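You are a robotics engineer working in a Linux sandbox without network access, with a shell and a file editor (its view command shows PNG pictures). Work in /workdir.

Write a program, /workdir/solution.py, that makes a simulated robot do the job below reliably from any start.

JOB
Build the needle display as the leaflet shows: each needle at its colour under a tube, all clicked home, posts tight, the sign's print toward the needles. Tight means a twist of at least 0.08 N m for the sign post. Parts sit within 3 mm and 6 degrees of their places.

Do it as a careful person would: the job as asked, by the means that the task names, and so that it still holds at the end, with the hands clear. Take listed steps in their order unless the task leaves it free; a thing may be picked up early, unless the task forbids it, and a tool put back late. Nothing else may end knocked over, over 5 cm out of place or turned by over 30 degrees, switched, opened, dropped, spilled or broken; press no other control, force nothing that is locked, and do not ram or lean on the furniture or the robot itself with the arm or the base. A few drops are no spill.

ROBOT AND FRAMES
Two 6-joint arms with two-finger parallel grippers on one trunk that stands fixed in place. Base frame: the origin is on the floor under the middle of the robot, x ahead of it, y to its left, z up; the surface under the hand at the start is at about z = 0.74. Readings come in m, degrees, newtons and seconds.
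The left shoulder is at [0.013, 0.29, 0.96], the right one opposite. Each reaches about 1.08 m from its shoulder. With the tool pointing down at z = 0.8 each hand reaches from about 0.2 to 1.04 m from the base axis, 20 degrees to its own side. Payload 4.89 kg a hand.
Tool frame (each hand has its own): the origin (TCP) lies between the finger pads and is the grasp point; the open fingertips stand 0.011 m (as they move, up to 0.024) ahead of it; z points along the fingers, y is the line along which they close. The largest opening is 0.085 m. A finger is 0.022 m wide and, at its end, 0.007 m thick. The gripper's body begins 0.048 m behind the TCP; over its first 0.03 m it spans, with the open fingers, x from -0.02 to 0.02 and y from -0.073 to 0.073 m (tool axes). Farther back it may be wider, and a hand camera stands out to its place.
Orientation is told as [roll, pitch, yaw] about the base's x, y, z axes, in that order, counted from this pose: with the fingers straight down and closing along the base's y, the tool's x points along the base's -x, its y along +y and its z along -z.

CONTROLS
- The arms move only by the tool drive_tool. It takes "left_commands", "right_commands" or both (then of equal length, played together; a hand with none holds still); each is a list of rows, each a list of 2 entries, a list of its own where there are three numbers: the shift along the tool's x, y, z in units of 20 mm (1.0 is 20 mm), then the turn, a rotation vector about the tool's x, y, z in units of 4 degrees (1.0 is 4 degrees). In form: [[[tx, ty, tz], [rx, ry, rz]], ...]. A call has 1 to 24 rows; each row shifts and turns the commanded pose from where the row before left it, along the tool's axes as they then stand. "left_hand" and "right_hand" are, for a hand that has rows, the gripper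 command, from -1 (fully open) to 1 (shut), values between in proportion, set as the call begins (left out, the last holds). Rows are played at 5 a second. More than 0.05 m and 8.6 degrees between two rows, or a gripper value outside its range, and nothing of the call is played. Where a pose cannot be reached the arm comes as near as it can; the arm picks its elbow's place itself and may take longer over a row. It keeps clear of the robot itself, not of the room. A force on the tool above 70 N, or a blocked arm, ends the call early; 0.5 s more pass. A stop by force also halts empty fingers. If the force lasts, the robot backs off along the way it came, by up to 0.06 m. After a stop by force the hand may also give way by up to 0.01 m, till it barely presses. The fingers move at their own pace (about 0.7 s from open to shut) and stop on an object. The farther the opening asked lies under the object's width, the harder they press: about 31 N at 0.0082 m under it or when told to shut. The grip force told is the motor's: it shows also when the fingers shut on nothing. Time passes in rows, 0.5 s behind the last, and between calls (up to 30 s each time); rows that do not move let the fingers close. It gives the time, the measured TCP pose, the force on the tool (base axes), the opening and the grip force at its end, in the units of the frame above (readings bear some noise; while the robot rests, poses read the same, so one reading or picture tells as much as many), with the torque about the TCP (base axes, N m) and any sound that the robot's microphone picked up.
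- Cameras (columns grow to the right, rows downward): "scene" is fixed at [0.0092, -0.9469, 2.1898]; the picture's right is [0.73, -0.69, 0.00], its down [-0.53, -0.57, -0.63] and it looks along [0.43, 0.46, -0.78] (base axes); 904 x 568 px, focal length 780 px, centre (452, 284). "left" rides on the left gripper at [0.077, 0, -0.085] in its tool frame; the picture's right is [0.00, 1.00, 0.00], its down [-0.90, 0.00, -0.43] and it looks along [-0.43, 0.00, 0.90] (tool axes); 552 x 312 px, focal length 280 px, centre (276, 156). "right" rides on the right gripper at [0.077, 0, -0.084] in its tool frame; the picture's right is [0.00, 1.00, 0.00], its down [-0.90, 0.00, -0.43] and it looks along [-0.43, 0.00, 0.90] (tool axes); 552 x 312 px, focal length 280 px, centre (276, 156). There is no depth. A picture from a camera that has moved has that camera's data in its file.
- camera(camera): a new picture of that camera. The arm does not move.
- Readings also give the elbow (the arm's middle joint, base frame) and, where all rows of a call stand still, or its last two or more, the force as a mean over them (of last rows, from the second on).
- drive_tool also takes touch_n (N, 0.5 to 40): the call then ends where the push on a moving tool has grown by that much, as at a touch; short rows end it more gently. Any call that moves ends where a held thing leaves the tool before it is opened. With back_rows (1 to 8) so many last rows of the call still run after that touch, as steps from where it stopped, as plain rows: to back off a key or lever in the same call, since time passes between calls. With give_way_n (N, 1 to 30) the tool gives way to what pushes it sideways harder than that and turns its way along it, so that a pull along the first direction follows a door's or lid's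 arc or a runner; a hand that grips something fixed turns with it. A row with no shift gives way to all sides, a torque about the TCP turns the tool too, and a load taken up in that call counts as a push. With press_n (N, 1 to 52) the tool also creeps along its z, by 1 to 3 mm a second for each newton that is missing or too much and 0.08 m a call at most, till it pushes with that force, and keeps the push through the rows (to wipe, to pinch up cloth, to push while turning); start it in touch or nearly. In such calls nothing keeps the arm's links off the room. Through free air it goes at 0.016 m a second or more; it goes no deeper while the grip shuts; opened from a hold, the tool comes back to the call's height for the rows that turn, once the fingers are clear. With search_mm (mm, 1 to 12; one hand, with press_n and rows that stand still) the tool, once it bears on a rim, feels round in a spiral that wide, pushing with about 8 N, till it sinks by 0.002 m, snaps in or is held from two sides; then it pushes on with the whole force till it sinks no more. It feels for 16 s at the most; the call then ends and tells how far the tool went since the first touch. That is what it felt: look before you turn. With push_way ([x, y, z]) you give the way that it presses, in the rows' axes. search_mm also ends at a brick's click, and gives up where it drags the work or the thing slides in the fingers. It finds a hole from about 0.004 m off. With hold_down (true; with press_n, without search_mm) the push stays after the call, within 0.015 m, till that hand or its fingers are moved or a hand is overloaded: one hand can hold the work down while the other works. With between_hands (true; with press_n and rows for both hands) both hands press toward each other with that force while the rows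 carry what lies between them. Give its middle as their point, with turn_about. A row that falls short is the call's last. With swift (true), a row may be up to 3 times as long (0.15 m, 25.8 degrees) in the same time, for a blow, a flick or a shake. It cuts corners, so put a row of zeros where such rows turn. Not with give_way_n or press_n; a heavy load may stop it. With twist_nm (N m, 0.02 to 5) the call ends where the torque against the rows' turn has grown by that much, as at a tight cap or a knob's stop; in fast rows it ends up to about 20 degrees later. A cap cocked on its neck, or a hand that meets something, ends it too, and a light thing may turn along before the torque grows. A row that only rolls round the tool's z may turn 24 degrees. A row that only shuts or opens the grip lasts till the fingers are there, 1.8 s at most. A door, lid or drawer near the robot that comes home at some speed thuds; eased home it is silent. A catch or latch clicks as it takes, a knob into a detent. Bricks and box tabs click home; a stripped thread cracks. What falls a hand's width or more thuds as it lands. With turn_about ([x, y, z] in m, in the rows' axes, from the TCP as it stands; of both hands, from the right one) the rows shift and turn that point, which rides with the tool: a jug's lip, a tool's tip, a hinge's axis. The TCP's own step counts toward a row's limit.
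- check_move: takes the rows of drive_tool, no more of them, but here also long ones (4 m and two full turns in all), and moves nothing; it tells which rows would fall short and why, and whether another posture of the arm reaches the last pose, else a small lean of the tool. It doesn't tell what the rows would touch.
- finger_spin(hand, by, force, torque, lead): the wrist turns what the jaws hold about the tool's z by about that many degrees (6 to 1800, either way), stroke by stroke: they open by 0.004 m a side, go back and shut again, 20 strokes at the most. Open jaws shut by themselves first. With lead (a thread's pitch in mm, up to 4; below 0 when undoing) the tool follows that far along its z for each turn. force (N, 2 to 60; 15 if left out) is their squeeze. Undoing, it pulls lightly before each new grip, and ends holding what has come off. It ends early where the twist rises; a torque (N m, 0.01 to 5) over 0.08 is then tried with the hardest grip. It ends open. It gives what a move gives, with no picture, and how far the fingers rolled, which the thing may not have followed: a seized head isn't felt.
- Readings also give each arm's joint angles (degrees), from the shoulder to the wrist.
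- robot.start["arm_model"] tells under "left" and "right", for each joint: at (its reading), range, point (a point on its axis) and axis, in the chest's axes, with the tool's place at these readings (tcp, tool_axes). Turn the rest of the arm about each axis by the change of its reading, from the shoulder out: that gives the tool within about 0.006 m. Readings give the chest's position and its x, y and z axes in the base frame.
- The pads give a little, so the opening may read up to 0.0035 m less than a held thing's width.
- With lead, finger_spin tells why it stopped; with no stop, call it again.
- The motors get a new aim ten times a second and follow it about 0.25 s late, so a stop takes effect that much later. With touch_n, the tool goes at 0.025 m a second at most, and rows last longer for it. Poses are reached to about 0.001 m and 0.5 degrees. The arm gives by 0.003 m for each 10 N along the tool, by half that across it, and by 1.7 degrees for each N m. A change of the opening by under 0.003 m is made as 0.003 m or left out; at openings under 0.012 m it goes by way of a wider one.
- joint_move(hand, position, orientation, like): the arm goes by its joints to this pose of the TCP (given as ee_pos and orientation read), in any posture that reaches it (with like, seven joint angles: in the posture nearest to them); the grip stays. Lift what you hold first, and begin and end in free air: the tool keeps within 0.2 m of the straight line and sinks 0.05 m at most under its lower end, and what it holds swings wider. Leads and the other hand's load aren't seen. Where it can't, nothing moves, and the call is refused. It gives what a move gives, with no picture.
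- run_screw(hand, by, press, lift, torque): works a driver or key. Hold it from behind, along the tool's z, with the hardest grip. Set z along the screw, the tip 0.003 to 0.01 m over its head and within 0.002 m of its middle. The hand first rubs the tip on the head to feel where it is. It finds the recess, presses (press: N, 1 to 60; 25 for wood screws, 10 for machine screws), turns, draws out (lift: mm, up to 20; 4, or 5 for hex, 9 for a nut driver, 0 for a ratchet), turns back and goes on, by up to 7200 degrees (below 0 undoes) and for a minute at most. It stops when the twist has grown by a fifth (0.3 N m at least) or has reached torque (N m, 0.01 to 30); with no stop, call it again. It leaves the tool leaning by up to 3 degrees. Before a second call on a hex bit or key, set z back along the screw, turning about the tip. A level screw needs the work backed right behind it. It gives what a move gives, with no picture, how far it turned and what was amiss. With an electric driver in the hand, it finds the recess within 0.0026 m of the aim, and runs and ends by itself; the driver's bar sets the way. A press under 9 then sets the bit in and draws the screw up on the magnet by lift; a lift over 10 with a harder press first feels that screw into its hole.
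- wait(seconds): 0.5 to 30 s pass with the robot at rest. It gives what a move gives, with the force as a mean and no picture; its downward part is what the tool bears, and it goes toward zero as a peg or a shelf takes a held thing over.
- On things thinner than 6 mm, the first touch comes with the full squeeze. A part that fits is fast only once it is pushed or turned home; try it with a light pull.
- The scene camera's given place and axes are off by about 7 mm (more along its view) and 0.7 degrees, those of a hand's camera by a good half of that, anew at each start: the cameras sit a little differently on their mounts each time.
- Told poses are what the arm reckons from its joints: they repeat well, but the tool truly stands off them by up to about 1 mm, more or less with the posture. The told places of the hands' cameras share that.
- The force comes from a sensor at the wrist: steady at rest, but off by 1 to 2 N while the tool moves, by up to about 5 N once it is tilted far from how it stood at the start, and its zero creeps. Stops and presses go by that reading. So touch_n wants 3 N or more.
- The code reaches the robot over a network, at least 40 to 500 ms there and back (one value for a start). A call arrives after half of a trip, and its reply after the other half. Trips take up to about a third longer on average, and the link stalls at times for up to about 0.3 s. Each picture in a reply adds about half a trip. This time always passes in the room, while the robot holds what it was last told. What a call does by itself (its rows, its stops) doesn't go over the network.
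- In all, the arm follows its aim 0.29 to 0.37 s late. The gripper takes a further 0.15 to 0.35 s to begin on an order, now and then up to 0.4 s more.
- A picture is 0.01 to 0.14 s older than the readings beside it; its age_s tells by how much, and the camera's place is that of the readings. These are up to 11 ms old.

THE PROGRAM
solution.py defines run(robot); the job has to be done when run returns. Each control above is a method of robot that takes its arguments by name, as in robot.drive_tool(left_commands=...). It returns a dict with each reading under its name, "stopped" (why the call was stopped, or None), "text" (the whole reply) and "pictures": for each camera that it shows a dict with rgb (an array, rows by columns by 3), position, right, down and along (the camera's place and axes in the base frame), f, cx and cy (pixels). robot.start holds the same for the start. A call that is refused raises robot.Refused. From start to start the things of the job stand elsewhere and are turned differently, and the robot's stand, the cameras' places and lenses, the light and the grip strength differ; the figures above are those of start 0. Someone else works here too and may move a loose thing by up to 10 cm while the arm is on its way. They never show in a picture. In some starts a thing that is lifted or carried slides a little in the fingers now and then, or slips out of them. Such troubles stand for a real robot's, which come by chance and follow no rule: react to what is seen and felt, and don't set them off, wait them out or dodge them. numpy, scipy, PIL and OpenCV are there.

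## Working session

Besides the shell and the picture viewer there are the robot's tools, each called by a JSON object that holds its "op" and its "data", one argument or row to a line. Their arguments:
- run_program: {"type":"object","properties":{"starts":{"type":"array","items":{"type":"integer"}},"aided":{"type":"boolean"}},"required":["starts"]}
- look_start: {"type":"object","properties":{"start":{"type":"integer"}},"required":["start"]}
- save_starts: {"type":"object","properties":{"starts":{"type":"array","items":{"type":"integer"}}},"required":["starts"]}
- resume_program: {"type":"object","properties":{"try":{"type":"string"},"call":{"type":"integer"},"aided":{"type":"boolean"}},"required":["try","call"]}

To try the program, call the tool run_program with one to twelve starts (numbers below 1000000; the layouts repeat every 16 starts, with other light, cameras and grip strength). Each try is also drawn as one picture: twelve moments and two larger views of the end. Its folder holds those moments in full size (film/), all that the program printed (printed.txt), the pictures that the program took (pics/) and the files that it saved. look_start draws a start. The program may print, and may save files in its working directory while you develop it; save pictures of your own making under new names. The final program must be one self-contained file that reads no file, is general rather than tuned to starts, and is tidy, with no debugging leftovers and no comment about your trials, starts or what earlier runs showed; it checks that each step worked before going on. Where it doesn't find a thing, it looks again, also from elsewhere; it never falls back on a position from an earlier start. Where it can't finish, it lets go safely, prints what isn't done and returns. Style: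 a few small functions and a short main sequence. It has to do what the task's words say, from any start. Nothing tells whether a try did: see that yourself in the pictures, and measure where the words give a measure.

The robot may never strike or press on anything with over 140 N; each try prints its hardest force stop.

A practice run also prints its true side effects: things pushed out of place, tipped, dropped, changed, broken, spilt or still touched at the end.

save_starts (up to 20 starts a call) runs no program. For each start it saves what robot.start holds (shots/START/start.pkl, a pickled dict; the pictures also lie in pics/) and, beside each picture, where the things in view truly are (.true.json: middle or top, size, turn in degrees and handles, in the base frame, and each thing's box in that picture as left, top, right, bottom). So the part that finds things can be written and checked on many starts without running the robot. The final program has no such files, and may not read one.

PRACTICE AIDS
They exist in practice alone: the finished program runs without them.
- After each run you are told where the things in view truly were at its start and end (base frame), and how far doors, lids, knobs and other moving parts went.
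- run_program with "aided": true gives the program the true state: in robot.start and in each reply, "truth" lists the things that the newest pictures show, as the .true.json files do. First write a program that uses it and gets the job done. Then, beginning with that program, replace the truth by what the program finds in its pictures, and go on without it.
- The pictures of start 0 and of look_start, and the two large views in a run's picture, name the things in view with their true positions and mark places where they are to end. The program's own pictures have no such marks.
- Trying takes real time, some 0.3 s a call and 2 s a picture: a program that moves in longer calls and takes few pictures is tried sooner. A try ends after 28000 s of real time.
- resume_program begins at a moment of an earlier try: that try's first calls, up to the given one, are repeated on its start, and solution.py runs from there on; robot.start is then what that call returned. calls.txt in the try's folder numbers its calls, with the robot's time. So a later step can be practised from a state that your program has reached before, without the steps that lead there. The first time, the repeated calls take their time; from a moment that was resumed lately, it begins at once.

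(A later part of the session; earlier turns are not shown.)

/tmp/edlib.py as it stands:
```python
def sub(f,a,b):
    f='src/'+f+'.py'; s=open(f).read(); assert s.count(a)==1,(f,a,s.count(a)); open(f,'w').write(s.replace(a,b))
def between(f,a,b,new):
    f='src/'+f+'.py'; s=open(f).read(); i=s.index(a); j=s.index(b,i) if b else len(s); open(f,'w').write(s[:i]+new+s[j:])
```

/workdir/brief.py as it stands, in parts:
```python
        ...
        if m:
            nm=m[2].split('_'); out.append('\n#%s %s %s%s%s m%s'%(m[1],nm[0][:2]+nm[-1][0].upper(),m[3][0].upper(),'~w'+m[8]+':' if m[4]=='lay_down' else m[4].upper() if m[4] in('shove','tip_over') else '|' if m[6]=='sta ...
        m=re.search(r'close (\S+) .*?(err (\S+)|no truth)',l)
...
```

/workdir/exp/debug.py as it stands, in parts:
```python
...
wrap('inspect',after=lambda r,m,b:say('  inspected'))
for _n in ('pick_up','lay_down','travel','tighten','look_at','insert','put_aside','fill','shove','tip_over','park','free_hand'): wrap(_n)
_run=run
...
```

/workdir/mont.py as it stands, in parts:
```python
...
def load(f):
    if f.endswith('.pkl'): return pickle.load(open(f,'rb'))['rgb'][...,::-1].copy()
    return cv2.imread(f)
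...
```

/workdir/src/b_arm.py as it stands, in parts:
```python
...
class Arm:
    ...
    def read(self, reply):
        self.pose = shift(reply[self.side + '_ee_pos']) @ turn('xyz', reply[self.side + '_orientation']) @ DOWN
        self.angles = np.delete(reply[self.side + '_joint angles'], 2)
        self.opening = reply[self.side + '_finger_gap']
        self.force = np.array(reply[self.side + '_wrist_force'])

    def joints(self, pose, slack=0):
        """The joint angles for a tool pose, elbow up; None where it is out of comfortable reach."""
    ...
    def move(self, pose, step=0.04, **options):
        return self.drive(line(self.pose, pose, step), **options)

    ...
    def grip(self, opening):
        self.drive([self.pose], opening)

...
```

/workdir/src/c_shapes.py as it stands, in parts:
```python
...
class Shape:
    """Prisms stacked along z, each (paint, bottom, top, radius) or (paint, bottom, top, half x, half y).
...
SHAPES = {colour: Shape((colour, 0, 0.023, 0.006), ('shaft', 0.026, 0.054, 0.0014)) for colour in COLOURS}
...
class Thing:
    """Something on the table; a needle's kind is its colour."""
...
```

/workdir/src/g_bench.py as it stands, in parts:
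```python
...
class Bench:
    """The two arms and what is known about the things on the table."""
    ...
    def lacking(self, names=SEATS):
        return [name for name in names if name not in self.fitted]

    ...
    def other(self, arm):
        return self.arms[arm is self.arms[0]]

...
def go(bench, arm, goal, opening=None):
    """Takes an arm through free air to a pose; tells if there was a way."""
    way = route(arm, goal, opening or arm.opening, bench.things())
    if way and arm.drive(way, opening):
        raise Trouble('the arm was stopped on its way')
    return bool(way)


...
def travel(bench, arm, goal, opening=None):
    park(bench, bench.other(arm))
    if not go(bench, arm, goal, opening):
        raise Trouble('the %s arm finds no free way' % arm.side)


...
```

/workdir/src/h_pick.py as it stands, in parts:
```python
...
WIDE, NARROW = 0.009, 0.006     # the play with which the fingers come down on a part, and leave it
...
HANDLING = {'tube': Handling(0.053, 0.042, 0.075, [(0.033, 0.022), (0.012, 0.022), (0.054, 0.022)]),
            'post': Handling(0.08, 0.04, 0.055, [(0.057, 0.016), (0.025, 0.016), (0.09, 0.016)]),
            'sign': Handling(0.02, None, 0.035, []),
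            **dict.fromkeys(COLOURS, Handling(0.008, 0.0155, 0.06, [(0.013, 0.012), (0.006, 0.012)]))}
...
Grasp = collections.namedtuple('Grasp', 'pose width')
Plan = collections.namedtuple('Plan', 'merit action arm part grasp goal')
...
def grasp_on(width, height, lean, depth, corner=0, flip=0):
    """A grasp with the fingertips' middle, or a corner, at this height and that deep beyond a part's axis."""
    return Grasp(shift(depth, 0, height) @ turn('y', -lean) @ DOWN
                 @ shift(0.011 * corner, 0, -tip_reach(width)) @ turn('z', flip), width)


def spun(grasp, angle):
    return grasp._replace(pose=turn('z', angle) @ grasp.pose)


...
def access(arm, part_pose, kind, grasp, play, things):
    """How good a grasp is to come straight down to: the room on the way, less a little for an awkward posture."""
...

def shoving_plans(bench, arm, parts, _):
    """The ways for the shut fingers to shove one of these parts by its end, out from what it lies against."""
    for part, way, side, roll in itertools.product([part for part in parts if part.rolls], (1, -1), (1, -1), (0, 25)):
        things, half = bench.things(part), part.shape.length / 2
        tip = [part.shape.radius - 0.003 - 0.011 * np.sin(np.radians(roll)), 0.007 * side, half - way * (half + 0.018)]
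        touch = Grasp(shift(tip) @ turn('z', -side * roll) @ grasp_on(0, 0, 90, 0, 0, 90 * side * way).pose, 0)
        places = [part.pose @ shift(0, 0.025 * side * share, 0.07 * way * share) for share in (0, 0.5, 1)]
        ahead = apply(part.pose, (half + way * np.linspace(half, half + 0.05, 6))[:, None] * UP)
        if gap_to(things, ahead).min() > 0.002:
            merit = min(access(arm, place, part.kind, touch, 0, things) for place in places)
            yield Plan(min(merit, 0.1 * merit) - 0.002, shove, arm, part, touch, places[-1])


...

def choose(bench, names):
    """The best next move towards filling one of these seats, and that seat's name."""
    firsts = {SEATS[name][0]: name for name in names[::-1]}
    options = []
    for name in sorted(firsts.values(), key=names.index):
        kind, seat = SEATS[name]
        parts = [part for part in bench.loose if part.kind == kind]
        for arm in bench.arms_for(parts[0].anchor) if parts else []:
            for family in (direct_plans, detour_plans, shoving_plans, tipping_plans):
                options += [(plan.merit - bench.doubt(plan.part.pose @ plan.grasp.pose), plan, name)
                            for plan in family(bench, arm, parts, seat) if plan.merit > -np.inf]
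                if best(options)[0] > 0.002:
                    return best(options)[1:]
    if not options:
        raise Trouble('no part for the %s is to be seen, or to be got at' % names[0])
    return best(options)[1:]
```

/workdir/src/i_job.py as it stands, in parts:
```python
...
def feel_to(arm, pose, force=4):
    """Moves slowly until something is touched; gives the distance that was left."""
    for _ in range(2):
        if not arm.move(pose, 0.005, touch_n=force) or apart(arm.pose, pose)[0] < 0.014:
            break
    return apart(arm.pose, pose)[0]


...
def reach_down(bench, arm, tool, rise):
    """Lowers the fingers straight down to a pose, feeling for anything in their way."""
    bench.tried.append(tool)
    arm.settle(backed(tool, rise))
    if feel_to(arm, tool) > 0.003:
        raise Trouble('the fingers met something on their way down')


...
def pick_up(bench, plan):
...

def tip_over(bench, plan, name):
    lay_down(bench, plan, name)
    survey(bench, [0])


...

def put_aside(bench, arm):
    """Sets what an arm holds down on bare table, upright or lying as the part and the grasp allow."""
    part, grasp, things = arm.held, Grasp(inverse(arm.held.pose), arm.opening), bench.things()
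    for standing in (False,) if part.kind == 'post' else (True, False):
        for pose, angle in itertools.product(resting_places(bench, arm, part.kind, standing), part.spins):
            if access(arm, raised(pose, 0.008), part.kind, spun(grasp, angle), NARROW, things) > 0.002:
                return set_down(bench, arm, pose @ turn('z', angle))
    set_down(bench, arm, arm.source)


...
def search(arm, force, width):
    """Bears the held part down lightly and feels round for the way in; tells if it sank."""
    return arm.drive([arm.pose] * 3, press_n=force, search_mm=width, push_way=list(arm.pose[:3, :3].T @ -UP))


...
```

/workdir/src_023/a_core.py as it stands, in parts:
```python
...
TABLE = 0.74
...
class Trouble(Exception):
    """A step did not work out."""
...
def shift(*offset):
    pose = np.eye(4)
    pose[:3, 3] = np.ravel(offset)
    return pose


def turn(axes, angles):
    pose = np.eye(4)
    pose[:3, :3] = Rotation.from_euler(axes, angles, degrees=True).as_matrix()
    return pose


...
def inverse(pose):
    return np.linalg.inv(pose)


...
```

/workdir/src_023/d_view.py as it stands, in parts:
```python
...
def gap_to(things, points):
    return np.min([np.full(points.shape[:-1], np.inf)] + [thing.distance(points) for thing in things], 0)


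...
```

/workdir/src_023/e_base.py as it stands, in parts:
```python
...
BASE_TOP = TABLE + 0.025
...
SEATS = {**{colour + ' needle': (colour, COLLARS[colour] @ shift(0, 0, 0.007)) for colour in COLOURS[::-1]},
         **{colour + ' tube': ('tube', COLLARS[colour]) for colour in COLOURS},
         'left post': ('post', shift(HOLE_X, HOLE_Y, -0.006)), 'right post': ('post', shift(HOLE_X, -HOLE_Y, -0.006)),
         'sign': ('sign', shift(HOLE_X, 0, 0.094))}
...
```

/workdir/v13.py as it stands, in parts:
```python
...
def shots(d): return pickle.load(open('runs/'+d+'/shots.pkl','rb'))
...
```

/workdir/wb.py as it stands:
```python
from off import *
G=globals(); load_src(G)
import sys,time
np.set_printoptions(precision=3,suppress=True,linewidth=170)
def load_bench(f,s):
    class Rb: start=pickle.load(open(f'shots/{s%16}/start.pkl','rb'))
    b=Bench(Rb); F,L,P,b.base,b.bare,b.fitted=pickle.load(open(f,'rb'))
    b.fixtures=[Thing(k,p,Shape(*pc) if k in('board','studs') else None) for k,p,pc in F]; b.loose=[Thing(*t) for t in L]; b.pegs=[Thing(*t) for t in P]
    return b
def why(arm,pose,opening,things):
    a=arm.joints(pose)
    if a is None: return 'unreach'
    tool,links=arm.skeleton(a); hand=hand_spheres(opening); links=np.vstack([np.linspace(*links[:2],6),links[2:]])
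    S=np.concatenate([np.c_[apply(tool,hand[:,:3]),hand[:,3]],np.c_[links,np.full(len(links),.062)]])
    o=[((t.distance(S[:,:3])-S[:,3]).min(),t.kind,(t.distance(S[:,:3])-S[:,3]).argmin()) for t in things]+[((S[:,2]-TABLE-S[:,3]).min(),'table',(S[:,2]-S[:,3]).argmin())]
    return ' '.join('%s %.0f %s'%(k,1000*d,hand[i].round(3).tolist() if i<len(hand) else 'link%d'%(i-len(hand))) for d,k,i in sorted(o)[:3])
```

```bash
cd /workdir && export OMP_NUM_THREADS=1 && cat > t24.py <<'EOF'
from wb import *
import time
# shove plan for the wedged post
b=load_bench('view/b_019_start75_4.pkl',75)
print([(t.kind,t.anchor,t.pose[:3,2]) for t in b.loose], b.lacking())
for arm in b.arms:
    parts=[p for p in b.loose if p.kind=='post']
    t0=time.time(); print(arm.side,[(round(p.merit,4)) for p in shoving_plans(b,arm,parts,None)],time.time()-t0)
try:
    p,n=choose(b,b.lacking()[:1]); print(p.action.__name__,p.merit,p.arm.side,p.part.anchor,p.goal[:3,3])
except Trouble as e: print(e)
# tipping plans
rng=np.random.default_rng(0)
for s in (0,17,18,20,24,25,26,27,29,30,31):
    W,base,bare=pickle.load(open(f'view/w{s}.pkl','rb'))
    class Rb: start=pickle.load(open(f'shots/{s%16}/start.pkl','rb'))
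    b=Bench(Rb); T=[Thing(k,p,Shape(*pc) if k in('board','studs') else None) for k,p,pc in W]; b.base=base; b.bare=bare
    b.fixtures=[t for t in T if t.kind in('board','studs','leaflet')]; sign=[t for t in T if t.kind=='sign'][0]; b.loose=[sign]
    b.fitted={n:v for n,v in SEATS.items() if n!='sign'}
    p0=sign.pose; o=[]
    for st in (shift(-0.017,0,0.01)@turn('y',90), shift(0.017,0,0.01)@turn('y',-90), shift(0,0,.034)@turn('y',180)):
        sign.pose=p0@st; t0=time.time()
        try:
            p,n=choose(b,['sign']); o.append('%s %s m%.1f z%s %.0fs'%(p.action.__name__,p.arm.side[0],p.merit*1000,p.goal[:3,2].round(1),time.time()-t0))
        except Trouble as e: o.append('NONE')
    print(s,p0[:2,3],o,flush=True)
EOF
python3 t24.py
```

```text
[('sign', array([0.667, 0.025, 0.757]), array([0., 0., 1.])), ('post', array([0.931, 0.127, 0.748]), array([-0.34,  0.94,  0.  ]))] ['right post', 'sign']
left [-inf, -inf, -inf, -inf, -inf, -inf, -inf, -inf] 0.12269878387451172
right [-inf, -inf, -inf, -inf, -inf, -inf, -inf, -inf] 0.05644559860229492
no part for the right post is to be seen, or to be got at
0 [ 0.705 -0.053] ['NONE', 'NONE', 'NONE']
17 [ 0.62  -0.053] ['NONE', 'NONE', 'NONE']
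18 [0.708 0.022] ['NONE', 'NONE', 'NONE']
20 [ 0.67  -0.059] ['NONE', 'NONE', 'NONE']
24 [ 0.734 -0.01 ] ['NONE', 'NONE', 'NONE']
25 [0.643 0.093] ['NONE', 'NONE', 'NONE']
26 [ 0.703 -0.004] ['NONE', 'NONE', 'NONE']
27 [0.667 0.025] ['NONE', 'NONE', 'NONE']
29 [0.665 0.032] ['NONE', 'NONE', 'NONE']
30 [0.697 0.005] ['NONE', 'NONE', 'NONE']
31 [ 0.673 -0.019] ['NONE', 'NONE', 'NONE']
```

```bash
cd /workdir && export OMP_NUM_THREADS=1 && cat > t25.py <<'EOF'
from wb import *
import time
b=load_bench('view/b_019_start75_4.pkl',75)
part=[p for p in b.loose if p.kind=='post'][0]
print('leaflet',b.fixtures[0].pose[:3,3],b.fixtures[0].pose[:3,1],'base',b.base[:3,3])
print('gap leaflet',gap_to([b.fixtures[0]],part.outline).min())
for arm in b.arms[:1]:
  for way, side, roll in itertools.product((1, -1), (1, -1), (0, 25)):
        things, half = b.things(part), part.shape.length / 2
        tip = [part.shape.radius - 0.003 - 0.011 * np.sin(np.radians(roll)), 0.007 * side, half - way * (half + 0.018)]
        touch = Grasp(shift(tip) @ turn('z', -side * roll) @ grasp_on(0, 0, 90, 0, 0, 90 * side * way).pose, 0)
        places = [part.pose @ shift(0, 0.025 * side * share, 0.07 * way * share) for share in (0, 0.5, 1)]
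        print(way,side,roll,(places[0]@touch.pose)[:3,2],(places[0]@touch.pose)[:3,3])
        for pl in places: print('    ',why(arm,pl@touch.pose,0,things))
s=0
W,base,bare=pickle.load(open(f'view/w{s}.pkl','rb'))
class Rb: start=pickle.load(open(f'shots/{s%16}/start.pkl','rb'))
b=Bench(Rb); T=[Thing(k,p,Shape(*pc) if k in('board','studs') else None) for k,p,pc in W]; b.base=base; b.bare=bare
b.fixtures=[t for t in T if t.kind in('board','studs','leaflet')]; sign=[t for t in T if t.kind=='sign'][0]; b.loose=[sign]
print([(t.kind,t.pose[:3,3],t.pose[:3,0],t.shape.pieces) for t in b.fixtures])
sign.pose=sign.pose@shift(-0.017,0,0.01)@turn('y',90)
EOF
python3 t25.py
```

```text
leaflet [0.987 0.061 0.734] [-0.276  0.961  0.   ] base [ 0.814 -0.001  0.765]
gap leaflet 0.00721815952456719
1 1 0 [ 0. -0. -1.] [0.95  0.054 0.766]
     unreach
     unreach
     post -17 [0.007, 0.049, -0.064, 0.012] base -9 [0.011, 0.014, 0.017, 0.0] tube 2 [0.081, 0.0, -0.1, 0.024]
1 1 25 [ 0.397  0.144 -0.906] [0.941 0.051 0.768]
     tube -22 [0.081, 0.0, -0.1, 0.024] green -12 [0.081, 0.0, -0.1, 0.024] tube -5 [0.081, 0.0, -0.1, 0.024]
     tube -13 [0.05, 0.0, -0.11, 0.02] tube -4 [0.0, 0.0, -0.11, 0.044] tube 1 [0.007, 0.058, -0.075, 0.012]
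     tube -17 [0.0, 0.025, -0.072, 0.024] tube -16 [0.0, 0.0, -0.11, 0.044] base -12 [0.011, 0.014, 0.011, 0.0]
1 -1 0 [ 0. -0. -1.] [0.963 0.059 0.766]
     unreach
     unreach
     unreach
1 -1 25 [-0.397 -0.144 -0.906] [0.972 0.062 0.768]
     unreach
     unreach
     unreach
-1 1 0 [ 0. -0. -1.] [0.897 0.2   0.766]
     leaflet -34 [0.081, 0.0, -0.1, 0.024] post -3 [0.0, 0.0, -0.11, 0.044] table 3 [-0.011, 0.0, 0.023, 0.0]
     post -28 [0.0, 0.0, -0.11, 0.044] leaflet -25 [0.081, 0.0, -0.1, 0.024] base -10 [-0.011, 0.0, 0.012, 0.0]
     post -20 [0.0, -0.025, -0.072, 0.024] leaflet -15 [0.081, 0.0, -0.1, 0.024] base -11 [-0.011, -0.014, 0.011, 0.0]
-1 1 25 [ 0.397  0.144 -0.906] [0.888 0.197 0.768]
     post -19 [0.0, 0.025, -0.072, 0.024] table 3 [-0.011, 0.0, 0.023, 0.0] base 7 [-0.011, 0.014, 0.0, 0.0]
     tube -15 [0.0, 0.0, -0.11, 0.044] post -15 [0.0, 0.0, -0.11, 0.044] base -12 [-0.011, 0.0, 0.012, 0.0]
     tube -19 [0.0, -0.025, -0.072, 0.024] tube -13 [0.0, 0.0, -0.11, 0.044] base -12 [-0.011, 0.0, 0.012, 0.0]
-1 -1 0 [ 0. -0. -1.] [0.91  0.205 0.766]
     leaflet -13 [-0.043, 0.0, -0.095, 0.024] table 3 [-0.011, 0.0, 0.023, 0.0] post 7 [0.0, 0.0, -0.11, 0.044]
     leaflet -27 [-0.043, 0.0, -0.095, 0.024] post -15 [0.05, 0.0, -0.11, 0.02] table 3 [-0.011, 0.0, 0.023, 0.0]
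     unreach
-1 -1 25 [-0.397 -0.144 -0.906] [0.919 0.209 0.768]
     unreach
     unreach
     unreach
[('leaflet', array([0.974, 0.005, 0.734]), array([ 0.951,  0.017, -0.309]), ((None, 0, 0.3, 0.02, 0.215),)), ('board', array([ 0.76 , -0.414,  0.74 ]), array([-0.002,  1.   ,  0.   ]), (('board', 0, 0.012, 0.09, 0.05),)), ('studs', array([ 0.76 , -0.414,  0.74 ]), array([-0.002,  1.   ,  0.   ]), ((None, 0, 0.019, 0.078, 0.038),)), ('board', array([0.812, 0.239, 0.74 ]), array([-0.114,  0.993,  0.   ]), (('board', 0, 0.012, 0.09, 0.05),)), ('studs', array([0.812, 0.239, 0.74 ]), array([-0.114,  0.993,  0.   ]), ((None, 0, 0.019, 0.078, 0.038),)), ('board', array([ 0.967, -0.381,  0.74 ]), array([-0.364,  0.931,  0.   ]), (('board', 0, 0.012, 0.055, 0.025),))]
```

```bash
cd /workdir && export OMP_NUM_THREADS=1 && cat > t26.py <<'EOF'
from wb import *
import time,glob,re
for f in sorted(glob.glob('view/b_019*.pkl')):
    s=int(re.search(r'start(\d+)',f)[1]); b=load_bench(f,s)
    for part in b.loose:
        if part.standing and part.kind!='sign' or part.kind=='tube': continue
        seat=[v[1] for v in SEATS.values() if v[0]==part.kind][0]
        o=[]
        for fam in (direct_plans,detour_plans,shoving_plans,tipping_plans):
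            o.append(max([p.merit for arm in b.arms for p in fam(b,arm,[part],seat)],default=-np.inf)*1000)
        print(f[5:],part.kind,part.anchor,part.pose[:3,2],np.round(o,1),flush=True)
EOF
python3 t26.py
```

```text
b_019_start68_1.pkl sign [ 0.671 -0.059  0.757] [0. 0. 1.] [ 6.9 -inf -inf -inf]
b_019_start68_1.pkl pink [0.587 0.492 0.746] [-0.061  0.998  0.   ] [ 7.1  3.9 -1.2 -inf]
b_019_start68_2.pkl sign [ 0.67  -0.058  0.757] [0. 0. 1.] [ 6.9 -inf -inf -inf]
b_019_start68_2.pkl pink [0.822 0.046 0.771] [-0.642 -0.767  0.   ] [-inf -4.7 -3.6 -inf]
b_019_start68_5.pkl sign [ 0.67  -0.063  0.757] [0. 0. 1.] [ 6.9 -inf -inf -inf]
b_019_start71_7.pkl sign [ 0.663 -0.056  0.757] [0. 0. 1.] [ 6.9 -inf -inf -inf]
b_019_start71_7.pkl post [ 0.871 -0.195  0.773] [-0.159  0.987  0.   ] [-inf  4.1 -inf -inf]
b_019_start72_1.pkl sign [ 0.735 -0.009  0.757] [0. 0. 1.] [ 6.6 -inf -inf -inf]
b_019_start72_1.pkl orange [1.007 0.042 0.746] [0.735 0.678 0.   ] [-inf -inf -inf -inf]
b_019_start72_4.pkl sign [ 0.735 -0.01   0.757] [0. 0. 1.] [ 6.6 -inf -inf -inf]
b_019_start72_4.pkl orange [1.007 0.042 0.746] [0.718 0.696 0.   ] [-inf -inf -inf -inf]
b_019_start74_2.pkl sign [ 0.703 -0.004  0.757] [0. 0. 1.] [  7. -inf -inf -inf]
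b_019_start74_2.pkl orange [ 0.826 -0.206  0.771] [-0.347  0.938  0.   ] [-inf  2.7 -3.6 -inf]
b_019_start75_1.pkl sign [0.667 0.025 0.757] [0. 0. 1.] [ 6.9 -inf -inf -inf]
b_019_start75_1.pkl blue [ 0.859 -0.02   0.771] [0.878 0.48  0.   ] [-inf  2.8 -4.3 -inf]
b_019_start75_4.pkl sign [0.667 0.025 0.757] [0. 0. 1.] [ 6.9 -inf -inf -inf]
b_019_start75_4.pkl post [0.931 0.127 0.748] [-0.34  0.94  0.  ] [-inf -inf -inf -inf]
```

```bash
cd /workdir && export OMP_NUM_THREADS=1 && cat > t27.py <<'EOF'
from wb import *
s=0
W,base,bare=pickle.load(open(f'view/w{s}.pkl','rb'))
class Rb: start=pickle.load(open(f'shots/{s%16}/start.pkl','rb'))
b=Bench(Rb); T=[Thing(k,p,Shape(*pc) if k in('board','studs') else None) for k,p,pc in W]; b.base=base; b.bare=bare
b.fixtures=[t for t in T if t.kind in('board','studs','leaflet')]; sign=[t for t in T if t.kind=='sign'][0]; b.loose=[sign]
sign.pose=sign.pose@shift(-0.017,0,0.01)@turn('y',90)
print(sign.pose, sign.standing)
print([thing.shape is SHAPES['rack'] for thing in b.fixtures])
racks=[t.pose for t in b.fixtures if t.kind=='studs']
for arm in b.arms:
    for rack, end, side, flip in itertools.product(racks, (0, 180), (1, -1), (90, -90)):
        across, wide, high = (2, 0.017, 0.01) if abs(sign.pose[2, 2]) < 0.5 else (0, 0.01, 0.017)
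        level = shift(sign.anchor) @ turn('z', np.degrees(np.arctan2(*sign.pose[1::-1, across])))
        tool = level @ shift(0, -0.055 * side, 0) @ turn('z', flip) @ grasp_on(2 * wide, high - 0.011, 0, 0).pose
        tipped = shift(0.06, 0, 0.012 + 0.93 * wide + 0.37 * high) @ turn('yz', [-68, 90 * side])
        goal = rack @ turn('z', end) @ tipped @ inverse(level) @ sign.pose
        grasp, things = Grasp(inverse(sign.pose) @ tool, 2 * wide), b.things(sign)
        print(arm.side,rack[:2,3],end,side,flip,'|',why(arm,tool,2*wide+WIDE,things)[:40],'|',why(arm,goal@grasp.pose,2*wide+NARROW,things)[:80], (goal@grasp.pose)[:3,2])
EOF
python3 t27.py
```

```text
[[ 0.    -0.237  0.972  0.688]
 [ 0.     0.972  0.237 -0.057]
 [-1.     0.     0.     0.75 ]
 [ 0.     0.     0.     1.   ]] False
[False, False, False, False, False, False]
left [ 0.76  -0.414] 0 1 90 | table 10 [-0.011, 0.022, 0.021, 0.0] bas | unreach [-0.927 -0.002 -0.375]
left [ 0.76  -0.414] 0 1 -90 | table 10 [-0.011, 0.022, 0.021, 0.0] bas | unreach [-0.927 -0.002 -0.375]
left [ 0.76  -0.414] 0 -1 90 | table 10 [-0.011, 0.022, 0.021, 0.0] bas | table -17 link5 board 12 [0.007, 0.041, -0.034, 0.012] base 45 [-0.011, -0.02, 0 [ 0.927  0.002 -0.375]
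left [ 0.76  -0.414] 0 -1 -90 | table 10 [-0.011, 0.022, 0.021, 0.0] bas | table -17 link5 board 12 [-0.007, -0.041, -0.034, 0.012] base 45 [0.011, 0.02, 0 [ 0.927  0.002 -0.375]
left [ 0.76  -0.414] 180 1 90 | table 10 [-0.011, 0.022, 0.021, 0.0] bas | unreach [ 0.927  0.002 -0.375]
left [ 0.76  -0.414] 180 1 -90 | table 10 [-0.011, 0.022, 0.021, 0.0] bas | unreach [ 0.927  0.002 -0.375]
left [ 0.76  -0.414] 180 -1 90 | table 10 [-0.011, 0.022, 0.021, 0.0] bas | unreach [-0.927 -0.002 -0.375]
left [ 0.76  -0.414] 180 -1 -90 | table 10 [-0.011, 0.022, 0.021, 0.0] bas | unreach [-0.927 -0.002 -0.375]
left [0.812 0.239] 0 1 90 | table 10 [-0.011, 0.022, 0.021, 0.0] bas | unreach [-0.921 -0.106 -0.375]
left [0.812 0.239] 0 1 -90 | table 10 [-0.011, 0.022, 0.021, 0.0] bas | unreach [-0.921 -0.106 -0.375]
left [0.812 0.239] 0 -1 90 | table 10 [-0.011, 0.022, 0.021, 0.0] bas | unreach [ 0.921  0.106 -0.375]
left [0.812 0.239] 0 -1 -90 | table 10 [-0.011, 0.022, 0.021, 0.0] bas | unreach [ 0.921  0.106 -0.375]
left [0.812 0.239] 180 1 90 | table 10 [-0.011, 0.022, 0.021, 0.0] bas | unreach [ 0.921  0.106 -0.375]
left [0.812 0.239] 180 1 -90 | table 10 [-0.011, 0.022, 0.021, 0.0] bas | unreach [ 0.921  0.106 -0.375]
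left [0.812 0.239] 180 -1 90 | table 10 [-0.011, 0.022, 0.021, 0.0] bas | unreach [-0.921 -0.106 -0.375]
left [0.812 0.239] 180 -1 -90 | table 10 [-0.011, 0.022, 0.021, 0.0] bas | unreach [-0.921 -0.106 -0.375]
right [ 0.76  -0.414] 0 1 90 | table 10 [-0.011, 0.022, 0.021, 0.0] bas | unreach [-0.927 -0.002 -0.375]
right [ 0.76  -0.414] 0 1 -90 | table 10 [-0.011, 0.022, 0.021, 0.0] bas | unreach [-0.927 -0.002 -0.375]
right [ 0.76  -0.414] 0 -1 90 | table 10 [-0.011, 0.022, 0.021, 0.0] bas | unreach [ 0.927  0.002 -0.375]
right [ 0.76  -0.414] 0 -1 -90 | table 10 [-0.011, 0.022, 0.021, 0.0] bas | unreach [ 0.927  0.002 -0.375]
right [ 0.76  -0.414] 180 1 90 | table 10 [-0.011, 0.022, 0.021, 0.0] bas | unreach [ 0.927  0.002 -0.375]
right [ 0.76  -0.414] 180 1 -90 | table 10 [-0.011, 0.022, 0.021, 0.0] bas | unreach [ 0.927  0.002 -0.375]
right [ 0.76  -0.414] 180 -1 90 | table 10 [-0.011, 0.022, 0.021, 0.0] bas | unreach [-0.927 -0.002 -0.375]
right [ 0.76  -0.414] 180 -1 -90 | table 10 [-0.011, 0.022, 0.021, 0.0] bas | unreach [-0.927 -0.002 -0.375]
right [0.812 0.239] 0 1 90 | table 10 [-0.011, 0.022, 0.021, 0.0] bas | unreach [-0.921 -0.106 -0.375]
right [0.812 0.239] 0 1 -90 | table 10 [-0.011, 0.022, 0.021, 0.0] bas | unreach [-0.921 -0.106 -0.375]
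right [0.812 0.239] 0 -1 90 | table 10 [-0.011, 0.022, 0.021, 0.0] bas | unreach [ 0.921  0.106 -0.375]
right [0.812 0.239] 0 -1 -90 | table 10 [-0.011, 0.022, 0.021, 0.0] bas | unreach [ 0.921  0.106 -0.375]
right [0.812 0.239] 180 1 90 | table 10 [-0.011, 0.022, 0.021, 0.0] bas | unreach [ 0.921  0.106 -0.375]
right [0.812 0.239] 180 1 -90 | table 10 [-0.011, 0.022, 0.021, 0.0] bas | unreach [ 0.921  0.106 -0.375]
right [0.812 0.239] 180 -1 90 | table 10 [-0.011, 0.022, 0.021, 0.0] bas | unreach [-0.921 -0.106 -0.375]
right [0.812 0.239] 180 -1 -90 | table 10 [-0.011, 0.022, 0.021, 0.0] bas | unreach [-0.921 -0.106 -0.375]
```

```bash
cd /workdir && grep -H "slipped" runs/0{14,15,16,17,18,19,20,23}_*/log.txt | awk -F: '{print $1}' | uniq -c | head -50; for d in runs/0{15,16,18,19,20,23}_*; do python3 - "$d" <<'EOF'
import sys,re
d=sys.argv[1]; last=None; seen=set(); o=[]
try: L=open(d+'/log.txt').read().split('\n')
except: sys.exit()
for l in L:
    m=re.match(r'#(\d+) choose (\S+)',l)
    if m: last=m
    m=re.search(r'!! #(\d+) (\w+) a part slipped',l)
    if m and m[1] not in seen: seen.add(m[1]); o.append('%s@%s(+%d,%s)'%(last[2],m[1],int(m[1])-int(last[1]),m[2]))
if o: print(d,o)
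EOF
done; grep -H -A3 "DROP_sign" runs/01[789]_*/log.txt | cut -c1-200 | head -60
```

```text
      5 runs/015_start34/log.txt
      5 runs/015_start37/log.txt
      2 runs/015_start41/log.txt
      8 runs/015_start45/log.txt
      3 runs/016_start33/log.txt
      6 runs/016_start36/log.txt
      2 runs/017_start35/log.txt
      2 runs/018_start50/log.txt
      9 runs/019_start68/log.txt
      9 runs/019_start71/log.txt
      1 runs/020_start82/log.txt
      6 runs/020_start83/log.txt
      3 runs/020_start87/log.txt
      3 runs/023_start101/log.txt
      9 runs/023_start102/log.txt
      3 runs/023_start105/log.txt
      8 runs/023_start106/log.txt
      3 runs/023_start109/log.txt
runs/016_start33 ['purple_needle@86(+14,travel)']
runs/016_start36 ['yellow_needle@142(+13,travel)', 'sign@654(+10,pick_up)']
runs/018_start50 ['right_post@563(+21,insert)']
runs/019_start68 ['pink_needle@344(+11,pick_up)', 'pink_needle@397(+9,pick_up)', 'pink_needle@494(+11,pick_up)']
runs/019_start71 ['yellow_needle@192(+11,travel)', 'blue_needle@441(+10,pick_up)', 'right_post@1486(+13,pick_up)']
runs/020_start82 ['blue_tube@329(+16,free_hand)']
runs/020_start83 ['pink_needle@168(+10,pick_up)', 'blue_tube@432(+12,travel)']
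runs/020_start87 ['blue_needle@107(+13,pick_up)']
runs/023_start101 ['green_tube@293(+27,travel)']
runs/023_start102 ['purple_needle@83(+11,pick_up)', 'white_needle@222(+15,travel)', 'orange_tube@619(+12,travel)']
runs/023_start105 ['green_tube@287(+15,travel)']
runs/023_start106 ['blue_tube@329(+16,lay_down)', 'orange_tube@452(+14,travel)', 'left_post@1141(+12,pick_up)']
runs/023_start109 ['green_needle@135(+15,travel)']
runs/019_start71/log.txt:  !! #2005 go DROP_sign_at_[860.0,-51.0,904.0]
runs/019_start71/log.txt-   #2006 r t3986 ('grip', 0.028) off [-0.1,0.0,0.2] 0.1deg F [0.3,-1.4,-0.8] T [0.16,-0.02,-0.02] gap 28.4 
runs/019_start71/log.txt-   #2007 r t3987 ('grip', 0) off [0.0,0.0,0.0] 0.0deg F [0.6,-1.3,-1.0] T [0.15,0.0,-0.01] gap 0.0 
runs/019_start71/log.txt-  !! #2007 travel dropped on purpose
--
runs/019_start74/log.txt:  !! #1110 go DROP_sign_at_[814.0,-59.0,885.0]
runs/019_start74/log.txt-   #1111 r t2465 ('grip', 0.028) off [-0.2,0.0,0.0] 0.1deg F [-0.8,0.3,-1.3] T [0.0,-0.16,-0.03] gap 28.4 
runs/019_start74/log.txt-   #1112 r t2466 ('grip', 0) off [0.0,0.0,0.0] 0.0deg F [-0.8,0.5,-1.5] T [-0.01,-0.16,-0.02] gap 0.0 
runs/019_start74/log.txt-  !! #1112 travel dropped on purpose
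```

```bash
cd /workdir && export OMP_NUM_THREADS=1 && python3 - <<'EOF'
import pickle,glob
for d in sorted(glob.glob('runs/017_*'))+['runs/019_start71','runs/019_start74','runs/016_start36']:
    try: S=pickle.load(open(d+'/shots.pkl','rb'))
    except Exception as e: print(d,e); continue
    seq=[]
    for e in S:
        for t in e['truth']:
            if 'header' in t['name']:
                k=(tuple(round(c,2) for c in t['centre']),t['tilt'])
                if not seq or seq[-1][1]!=k: seq.append((e['n'],k))
    print(d,seq[:1],seq[1:][-4:])
    del S
EOF
ls exp; cat exp/e9.py 2>/dev/null | head -40
```

```text
runs/017_start34 [(4, ((0.71, 0.02, 0.76), 0))] [(124, ((0.99, 0.04, 0.75), 90))]
runs/017_start35 [(4, ((0.71, -0.06, 0.76), 0))] [(127, ((0.75, -0.04, 0.75), 90))]
runs/017_start38 [(5, ((0.67, 0.02, 0.76), 0))] [(141, ((0.72, -0.0, 0.77), 88))]
runs/017_start46 [(4, ((0.7, 0.0, 0.76), 0))] [(121, ((0.88, -0.0, 0.78), 0))]
runs/017_start47 [(5, ((0.67, -0.02, 0.76), 0))] [(147, ((0.76, -0.02, 0.78), 6))]
runs/017_start48 [(4, ((0.7, -0.05, 0.76), 0))] [(143, ((0.87, -0.1, 0.78), 0))]
runs/019_start71 [(4, ((0.66, -0.06, 0.76), 0))] [(2014, ((0.67, -0.06, 0.75), 90))]
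runs/019_start74 [(4, ((0.7, -0.01, 0.76), 0))] [(1119, ((0.72, -0.06, 0.75), 90))]
runs/016_start36 [(5, ((0.67, -0.06, 0.76), 0))] [(724, ((0.88, -0.05, 0.91), 0)), (726, ((0.78, -0.05, 0.88), 10)), (728, ((0.88, -0.05, 0.91), 0)), (738, ((0.88, -0.05, 0.88), 0))]
common.py
debug.py
e1.py
e10.py
e11.py
e12.py
e13.py
e2.py
e3.py
e4.py
e5.py
e9.py
s1.py

def _run(robot):
    bench=Bench(robot); survey(bench,[0])
    rng=np.random.default_rng(int(abs(robot.start['left_ee_pos'][0])*1e5))
    def take(name):
        for _ in range(3):
            plan,name=choose(bench,[name]); find_base(bench,plan.arm,plan.goal)
            if look_closely(bench,plan): break
        pick_up(bench,plan); return plan
    def drop(plan):
        arm=plan.arm; tool=raised(bench.base@plan.goal@inverse(arm.held.pose),HANDLING[arm.held.kind].rise)
        way=route(arm,tool,arm.opening,bench.things()); arm.drive(way[:max(1,int(len(way)*rng.uniform(.3,1)))])
        arm.held=None; arm.grip(.05); free_hand(bench,arm)
    def first():
        plan=take('left post'); a=rng.uniform(0,6.3); e=rng.uniform(1.5,3.2)*np.array([np.cos(a),np.sin(a),0])/1000; say('  injected',r_(e))
        tool=hover(bench,plan.arm,plan.goal); find_hole(plan.arm,shift(e)@tool); plan.arm.move(raised(tool,.055),.005); put_aside(bench,plan.arm); bench.loose.pop()
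    for step in (first,lambda:drop(take('right post')),lambda:drop(take('sign'))):
        if not worked(robot,step):
            for arm in bench.arms: worked(robot,free_hand,bench,arm)
    survey(bench,[0]); bench.arms[0].look()
```

```bash
cd /workdir && export OMP_NUM_THREADS=1 && cat edlib.py && python3 - <<'EOF'
from edlib import *
between('src/h_pick.py','def shoving_plans','def choose','''def righting_plans(bench, arm, parts, _):
    """The ways for an arm to take a sign that lies on a face, and hold its top edge out to the other arm."""
    fallen = [part for part in parts if part.kind == 'sign' and abs(part.pose[2, 2]) < 0.3]
    for sign, side, lean, flip in itertools.product(fallen, (1, -1), (0, 20, 35), (0, 180)):
        face = turn('z', 180 * (sign.pose[2, 0] > 0))
        hold = face @ shift(0, -0.06 * side, sign.shape.anchor) @ turn('zy', [90 * side, -90])
        grasp = Grasp(hold @ grasp_on(sign.shape.length, -0.003, -lean, 0, 0, flip).pose, sign.shape.length)
        goal = shift(0.6, 0, 1.0) @ turn('yz', [45, -90 if arm.side == 'left' else 90]) @ face
        if arm.joints(goal @ grasp.pose) is not None:
            yield Plan(access(arm, sign.pose, 'sign', grasp, WIDE, bench.things(sign)), hand_over, arm, sign, grasp, goal)


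''')
sub('src/h_pick.py','(direct_plans, detour_plans, shoving_plans, tipping_plans)','(direct_plans, detour_plans, righting_plans)')
between('src/i_job.py','def tip_over','def put_aside','''def hand_over(bench, plan, _):
    """Stands a fallen sign up: the other arm takes it by its top edge and sets it down."""
    giver, taker = plan.arm, bench.other(plan.arm)
    pick_up(bench, plan)
    travel(bench, giver, plan.goal @ inverse(giver.held.pose))
    sign = Thing('sign', giver.pose @ giver.held.pose)
    tools = [sign.pose @ spun(grasp_on(0.02, HANDLING['sign'].standing, 0, 0), side).pose for side in (90, -90)]
    tool = max(tools, key=lambda tool: tool[0, 0])
    if not go(bench, taker, tool @ shift(0, 0, -0.07), 0.045) or feel_to(taker, tool) > 0.003:
        raise Trouble('the second hand does not get to the sign')
    take_hold(taker, sign, 0.02)
    giver.held = None
    giver.grip(0.06)
    giver.move(giver.pose @ shift(0, 0, -0.07), 0.015)
    put_aside(bench, taker)


''')
EOF
grep -n "def righting_plans" -B3 -A14 src/h_pick.py; grep -n "def pick_up" -A16 src/i_job.py
```

```text
def sub(f,a,b):
    f='src/'+f+'.py'; s=open(f).read(); assert s.count(a)==1,(f,a,s.count(a)); open(f,'w').write(s.replace(a,b))
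def between(f,a,b,new):
    f='src/'+f+'.py'; s=open(f).read(); i=s.index(a); j=s.index(b,i) if b else len(s); open(f,'w').write(s[:i]+new+s[j:])
60:def pick_up(bench, plan):
61-    arm, part = plan.arm, plan.part
62-    tool, rise = part.pose @ plan.grasp.pose, HANDLING[part.kind].rise
63-    reach_down(bench, arm, tool, rise)
64-    held = Thing(part.kind, inverse(arm.pose) @ part.pose)
65-    held.pose[1, 3] = inverse(plan.grasp.pose)[1, 3]
66-    arm.grip(0)
67-    if abs(arm.opening - plan.grasp.width) > 0.004:
68-        raise Trouble('the fingers did not get hold of a part')
69-    arm.held, arm.source = held, part.pose
70-    bench.loose.remove(part)
71-    if part.kind in COLOURS and part.standing:
72-        bench.pegs.append(Thing('peg', part.pose))
73-    arm.drive([raised(tool, z) for z in (0.003, 0.008, 0.016)] + way_up(bench, arm, tool, rise))
74-
75-
76-def let_go(arm):Traceback (most recent call last):
  File "<stdin>", line 2, in <module>
  File "/workdir/edlib.py", line 4, in between
    f='src/'+f+'.py'; s=open(f).read(); i=s.index(a); j=s.index(b,i) if b else len(s); open(f,'w').write(s[:i]+new+s[j:])
                        ~~~~^^^
FileNotFoundError: [Errno 2] No such file or directory: 'src/src/h_pick.py.py'
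```

```bash
cd /workdir && export OMP_NUM_THREADS=1 && python3 - <<'EOF'
from edlib import *
between('h_pick','def shoving_plans','def choose','''def righting_plans(bench, arm, parts, _):
    """The ways for an arm to take a sign that lies on a face, and hold its top edge out to the other arm."""
    fallen = [part for part in parts if part.kind == 'sign' and abs(part.pose[2, 2]) < 0.3]
    for sign, side, lean, flip in itertools.product(fallen, (1, -1), (0, 20, 35), (0, 180)):
        face, width = turn('z', 180 * (sign.pose[2, 0] > 0)), sign.shape.length
        hold = face @ shift(0, -0.06 * side, width / 2) @ turn('zy', [90 * side, -90])
        grasp = Grasp(hold @ grasp_on(width, -0.003, lean, 0, 0, flip).pose, width)
        goal = shift(0.6, 0, 1.0) @ turn('yz', [45, -90 if arm.side == 'left' else 90]) @ face
        if arm.joints(goal @ grasp.pose) is not None:
            merit = access(arm, sign.pose, 'sign', grasp, WIDE, bench.things(sign))
            yield Plan(merit, hand_over, arm, sign, grasp, goal)


''')
sub('h_pick','(direct_plans, detour_plans, shoving_plans, tipping_plans)','(direct_plans, detour_plans, righting_plans)')
between('i_job','def tip_over','def put_aside','''def hand_over(bench, plan, _):
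    """Stands a fallen sign up: the other arm takes it by its top edge and sets it down."""
    giver, taker = plan.arm, bench.other(plan.arm)
    pick_up(bench, plan)
    travel(bench, giver, plan.goal @ inverse(giver.held.pose))
    sign = Thing('sign', giver.pose @ giver.held.pose)
    grasp = spun(grasp_on(0.02, HANDLING['sign'].standing, 0, 0), 90 * np.sign(sign.pose[0, 1]))
    tool = sign.pose @ grasp.pose
    if not go(bench, taker, tool @ shift(0, 0, -0.07), 0.045) or feel_to(taker, tool) > 0.003:
        raise Trouble('the second hand does not get to the sign')
    take_hold(taker, sign, grasp)
    giver.held, taker.source = None, bench.base @ shift(-0.1, 0, TABLE - BASE_TOP)
    giver.grip(0.06)
    giver.move(giver.pose @ shift(0, 0, -0.07), 0.015)
    put_aside(bench, taker)


''')
between('i_job','def pick_up','    bench.loose.remove(part)','''def take_hold(arm, part, grasp):
    """Shuts the fingers on a part, which centres it between them."""
    held = Thing(part.kind, inverse(arm.pose) @ part.pose)
    held.pose[1, 3] = inverse(grasp.pose)[1, 3]
    arm.grip(0)
    if abs(arm.opening - grasp.width) > 0.004:
        raise Trouble('the fingers did not get hold of a part')
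    arm.held, arm.source = held, part.pose


def pick_up(bench, plan):
    arm, part = plan.arm, plan.part
    tool, rise = part.pose @ plan.grasp.pose, HANDLING[part.kind].rise
    reach_down(bench, arm, tool, rise)
    take_hold(arm, part, plan.grasp)
''')
sub('i_job',"for standing in (False,) if part.kind == 'post' else (True, False):","for standing in {'post': [False], 'sign': [True]}.get(part.kind, [True, False]):")
EOF
sed -i "s/'shove','tip_over'/'hand_over'/" exp/debug.py; sed -i "s/('shove','tip_over')/('hand_over',)/" brief.py
cat > t24.py <<'EOF'
from wb import *
import time
for s in (0,17,18,20,24,25,26,27,29,30,31):
    W,base,bare=pickle.load(open(f'view/w{s}.pkl','rb'))
    class Rb: start=pickle.load(open(f'shots/{s%16}/start.pkl','rb'))
    b=Bench(Rb); T=[Thing(k,p,Shape(*pc) if k in('board','studs') else None) for k,p,pc in W]; b.base=base; b.bare=bare
    b.fixtures=[t for t in T if t.kind in('board','studs','leaflet')]; sign=[t for t in T if t.kind=='sign'][0]; b.loose=[sign]
    b.fitted={n:v for n,v in SEATS.items() if n!='sign'}
    p0=sign.pose; o=[]
    for st in (shift(-0.017,0,0.01)@turn('y',90), shift(0.017,0,0.01)@turn('y',-90), shift(0.017,0,0.01)@turn('yz',[-90,50])):
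        sign.pose=p0@st; t0=time.time()
        try:
            p,n=choose(b,['sign']); 
            g=p.goal; taker=b.other(p.arm)
            gr=spun(grasp_on(0.02, HANDLING['sign'].standing, 0, 0), 90 * np.sign(g[0, 1])); tool=g@gr.pose
            o.append('%s m%.1f pick%s give%s %s take%s x%s %s'%(p.arm.side[0],p.merit*1000,(sign.pose@p.grasp.pose)[:3,2].round(1),(g@p.grasp.pose)[:3,2].round(1),(g@p.grasp.pose)[:3,3].round(2),tool[:3,2].round(1),tool[:3,0].round(1),taker.joints(tool) is not None and taker.joints(tool).round()))
        except Trouble as e: o.append('NONE')
    print(s,p0[:2,3],*o,sep='\n   ',flush=True)
EOF
python3 t24.py
```

```text
0
   [ 0.705 -0.053]
   r m7.1 pick[ 0.  0. -1.] give[ 0.   0.7 -0.7] [ 0.54 -0.    1.03] take[-0.  -0.7 -0.7] x[-1.  0.  0.] [  9.  16. 101. 126.  46.  12.]
   r m7.1 pick[-0.  0. -1.] give[ 0.   0.7 -0.7] [ 0.66 -0.    1.03] take[-0.  -0.7 -0.7] x[-1.  0. -0.] [  9.  16. 101. 126.  46.  12.]
   r m7.4 pick[-0.  0. -1.] give[ 0.   0.7 -0.7] [ 0.54 -0.    1.03] take[-0.  -0.7 -0.7] x[-1.  0. -0.] [  9.  16. 101. 126.  46.  12.]
17
   [ 0.62  -0.053]
   r m7.2 pick[ 0.  -0.3 -0.9] give[-0.3  0.7 -0.7] [ 0.67 -0.    1.02] take[-0.  -0.7 -0.7] x[-1.  0.  0.] [  9.  16. 101. 126.  46.  12.]
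   r m7.2 pick[ 0.  -0.3 -0.9] give[ 0.3  0.7 -0.7] [ 0.53 -0.    1.02] take[-0.  -0.7 -0.7] x[-1.  0. -0.] [  9.  16. 101. 126.  46.  12.]
   r m7.4 pick[-0.3  0.2 -0.9] give[-0.3  0.7 -0.7] [ 0.67 -0.    1.02] take[-0.  -0.7 -0.7] x[-1.  0. -0.] [  9.  16. 101. 126.  46.  12.]
18
   [0.708 0.022]
   l m7.2 pick[ 0.  0. -1.] give[ 0.  -0.7 -0.7] [0.66 0.   1.03] take[-0.   0.7 -0.7] x[-1. -0.  0.] [  9.  16. 101. 126.  46.  12.]
   l m7.2 pick[-0.  0. -1.] give[-0.  -0.7 -0.7] [0.54 0.   1.03] take[-0.   0.7 -0.7] x[-1. -0. -0.] [  9.  16. 101. 126.  46.  12.]
   l m7.5 pick[-0.  0. -1.] give[-0.  -0.7 -0.7] [0.54 0.   1.03] take[-0.   0.7 -0.7] x[-1. -0. -0.] [  9.  16. 101. 126.  46.  12.]
20
   [ 0.67  -0.059]
   r m7.3 pick[ 0.  0. -1.] give[ 0.   0.7 -0.7] [ 0.54 -0.    1.03] take[-0.  -0.7 -0.7] x[-1.  0.  0.] [  9.  16. 101. 126.  46.  12.]
   r m7.3 pick[ 0.  0. -1.] give[ 0.   0.7 -0.7] [ 0.66 -0.    1.03] take[-0.  -0.7 -0.7] x[-1.  0. -0.] [  9.  16. 101. 126.  46.  12.]
   r m7.3 pick[-0.2  0.3 -0.9] give[ 0.3  0.7 -0.7] [ 0.53 -0.    1.02] take[-0.  -0.7 -0.7] x[-1.  0. -0.] [  9.  16. 101. 126.  46.  12.]
24
   [ 0.734 -0.01 ]
   r m7.2 pick[ 0.  0. -1.] give[ 0.   0.7 -0.7] [ 0.54 -0.    1.03] take[-0.  -0.7 -0.7] x[-1.  0.  0.] [  9.  16. 101. 126.  46.  12.]
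   r m7.2 pick[ 0. -0. -1.] give[ 0.   0.7 -0.7] [ 0.66 -0.    1.03] take[-0.  -0.7 -0.7] x[-1.  0. -0.] [  9.  16. 101. 126.  46.  12.]
   l m7.5 pick[ 0. -0. -1.] give[-0.  -0.7 -0.7] [0.66 0.   1.03] take[-0.   0.7 -0.7] x[-1. -0. -0.] [  9.  16. 101. 126.  46.  12.]
25
   [0.643 0.093]
   l m7.1 pick[ 0.   0.3 -0.9] give[-0.3 -0.7 -0.7] [0.67 0.   1.02] take[-0.   0.7 -0.7] x[-1. -0.  0.] [  9.  16. 101. 126.  46.  12.]
   l m7.1 pick[ 0.   0.3 -0.9] give[ 0.3 -0.7 -0.7] [0.53 0.   1.02] take[-0.   0.7 -0.7] x[-1. -0. -0.] [  9.  16. 101. 126.  46.  12.]
   l m7.4 pick[ 0. -0. -1.] give[-0.  -0.7 -0.7] [0.54 0.   1.03] take[-0.   0.7 -0.7] x[-1. -0. -0.] [  9.  16. 101. 126.  46.  12.]
26
   [ 0.703 -0.004]
   r m7.2 pick[ 0.  0. -1.] give[ 0.   0.7 -0.7] [ 0.66 -0.    1.03] take[-0.  -0.7 -0.7] x[-1.  0.  0.] [  9.  16. 101. 126.  46.  12.]
   r m7.2 pick[-0.  0. -1.] give[ 0.   0.7 -0.7] [ 0.54 -0.    1.03] take[-0.  -0.7 -0.7] x[-1.  0. -0.] [  9.  16. 101. 126.  46.  12.]
   r m7.3 pick[-0.  0. -1.] give[ 0.   0.7 -0.7] [ 0.54 -0.    1.03] take[-0.  -0.7 -0.7] x[-1.  0. -0.] [  9.  16. 101. 126.  46.  12.]
27
   [0.667 0.025]
   l m7.3 pick[ 0.  0. -1.] give[ 0.  -0.7 -0.7] [0.54 0.   1.03] take[-0.   0.7 -0.7] x[-1. -0.  0.] [  9.  16. 101. 126.  46.  12.]
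   l m7.3 pick[-0.  0. -1.] give[-0.  -0.7 -0.7] [0.66 0.   1.03] take[-0.   0.7 -0.7] x[-1. -0. -0.] [  9.  16. 101. 126.  46.  12.]
   l m7.5 pick[-0.  0. -1.] give[-0.  -0.7 -0.7] [0.66 0.   1.03] take[-0.   0.7 -0.7] x[-1. -0. -0.] [  9.  16. 101. 126.  46.  12.]
29
   [0.665 0.032]
   l m7.3 pick[ 0.  0. -1.] give[ 0.  -0.7 -0.7] [0.54 0.   1.03] take[-0.   0.7 -0.7] x[-1. -0.  0.] [  9.  16. 101. 126.  46.  12.]
   l m7.3 pick[-0.  0. -1.] give[-0.  -0.7 -0.7] [0.66 0.   1.03] take[-0.   0.7 -0.7] x[-1. -0. -0.] [  9.  16. 101. 126.  46.  12.]
   l m7.6 pick[-0.  0. -1.] give[-0.  -0.7 -0.7] [0.66 0.   1.03] take[-0.   0.7 -0.7] x[-1. -0. -0.] [  9.  16. 101. 126.  46.  12.]
30
   [0.697 0.005]
   l m7.1 pick[ 0.  0. -1.] give[ 0.  -0.7 -0.7] [0.66 0.   1.03] take[-0.   0.7 -0.7] x[-1. -0.  0.] [  9.  16. 101. 126.  46.  12.]
   l m7.1 pick[ 0.  0. -1.] give[-0.  -0.7 -0.7] [0.54 0.   1.03] take[-0.   0.7 -0.7] x[-1. -0. -0.] [  9.  16. 101. 126.  46.  12.]
   r m7.2 pick[-0.2  0.3 -0.9] give[ 0.3  0.7 -0.7] [ 0.53 -0.    1.02] take[-0.  -0.7 -0.7] x[-1.  0. -0.] [  9.  16. 101. 126.  46.  12.]
31
   [ 0.673 -0.019]
   r m7.1 pick[ 0.  0. -1.] give[ 0.   0.7 -0.7] [ 0.66 -0.    1.03] take[-0.  -0.7 -0.7] x[-1.  0.  0.] [  9.  16. 101. 126.  46.  12.]
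   r m7.1 pick[ 0. -0. -1.] give[ 0.   0.7 -0.7] [ 0.54 -0.    1.03] take[-0.  -0.7 -0.7] x[-1.  0. -0.] [  9.  16. 101. 126.  46.  12.]
   r m7.4 pick[ 0. -0. -1.] give[ 0.   0.7 -0.7] [ 0.66 -0.    1.03] take[-0.  -0.7 -0.7] x[-1.  0. -0.] [  9.  16. 101. 126.  46.  12.]
```

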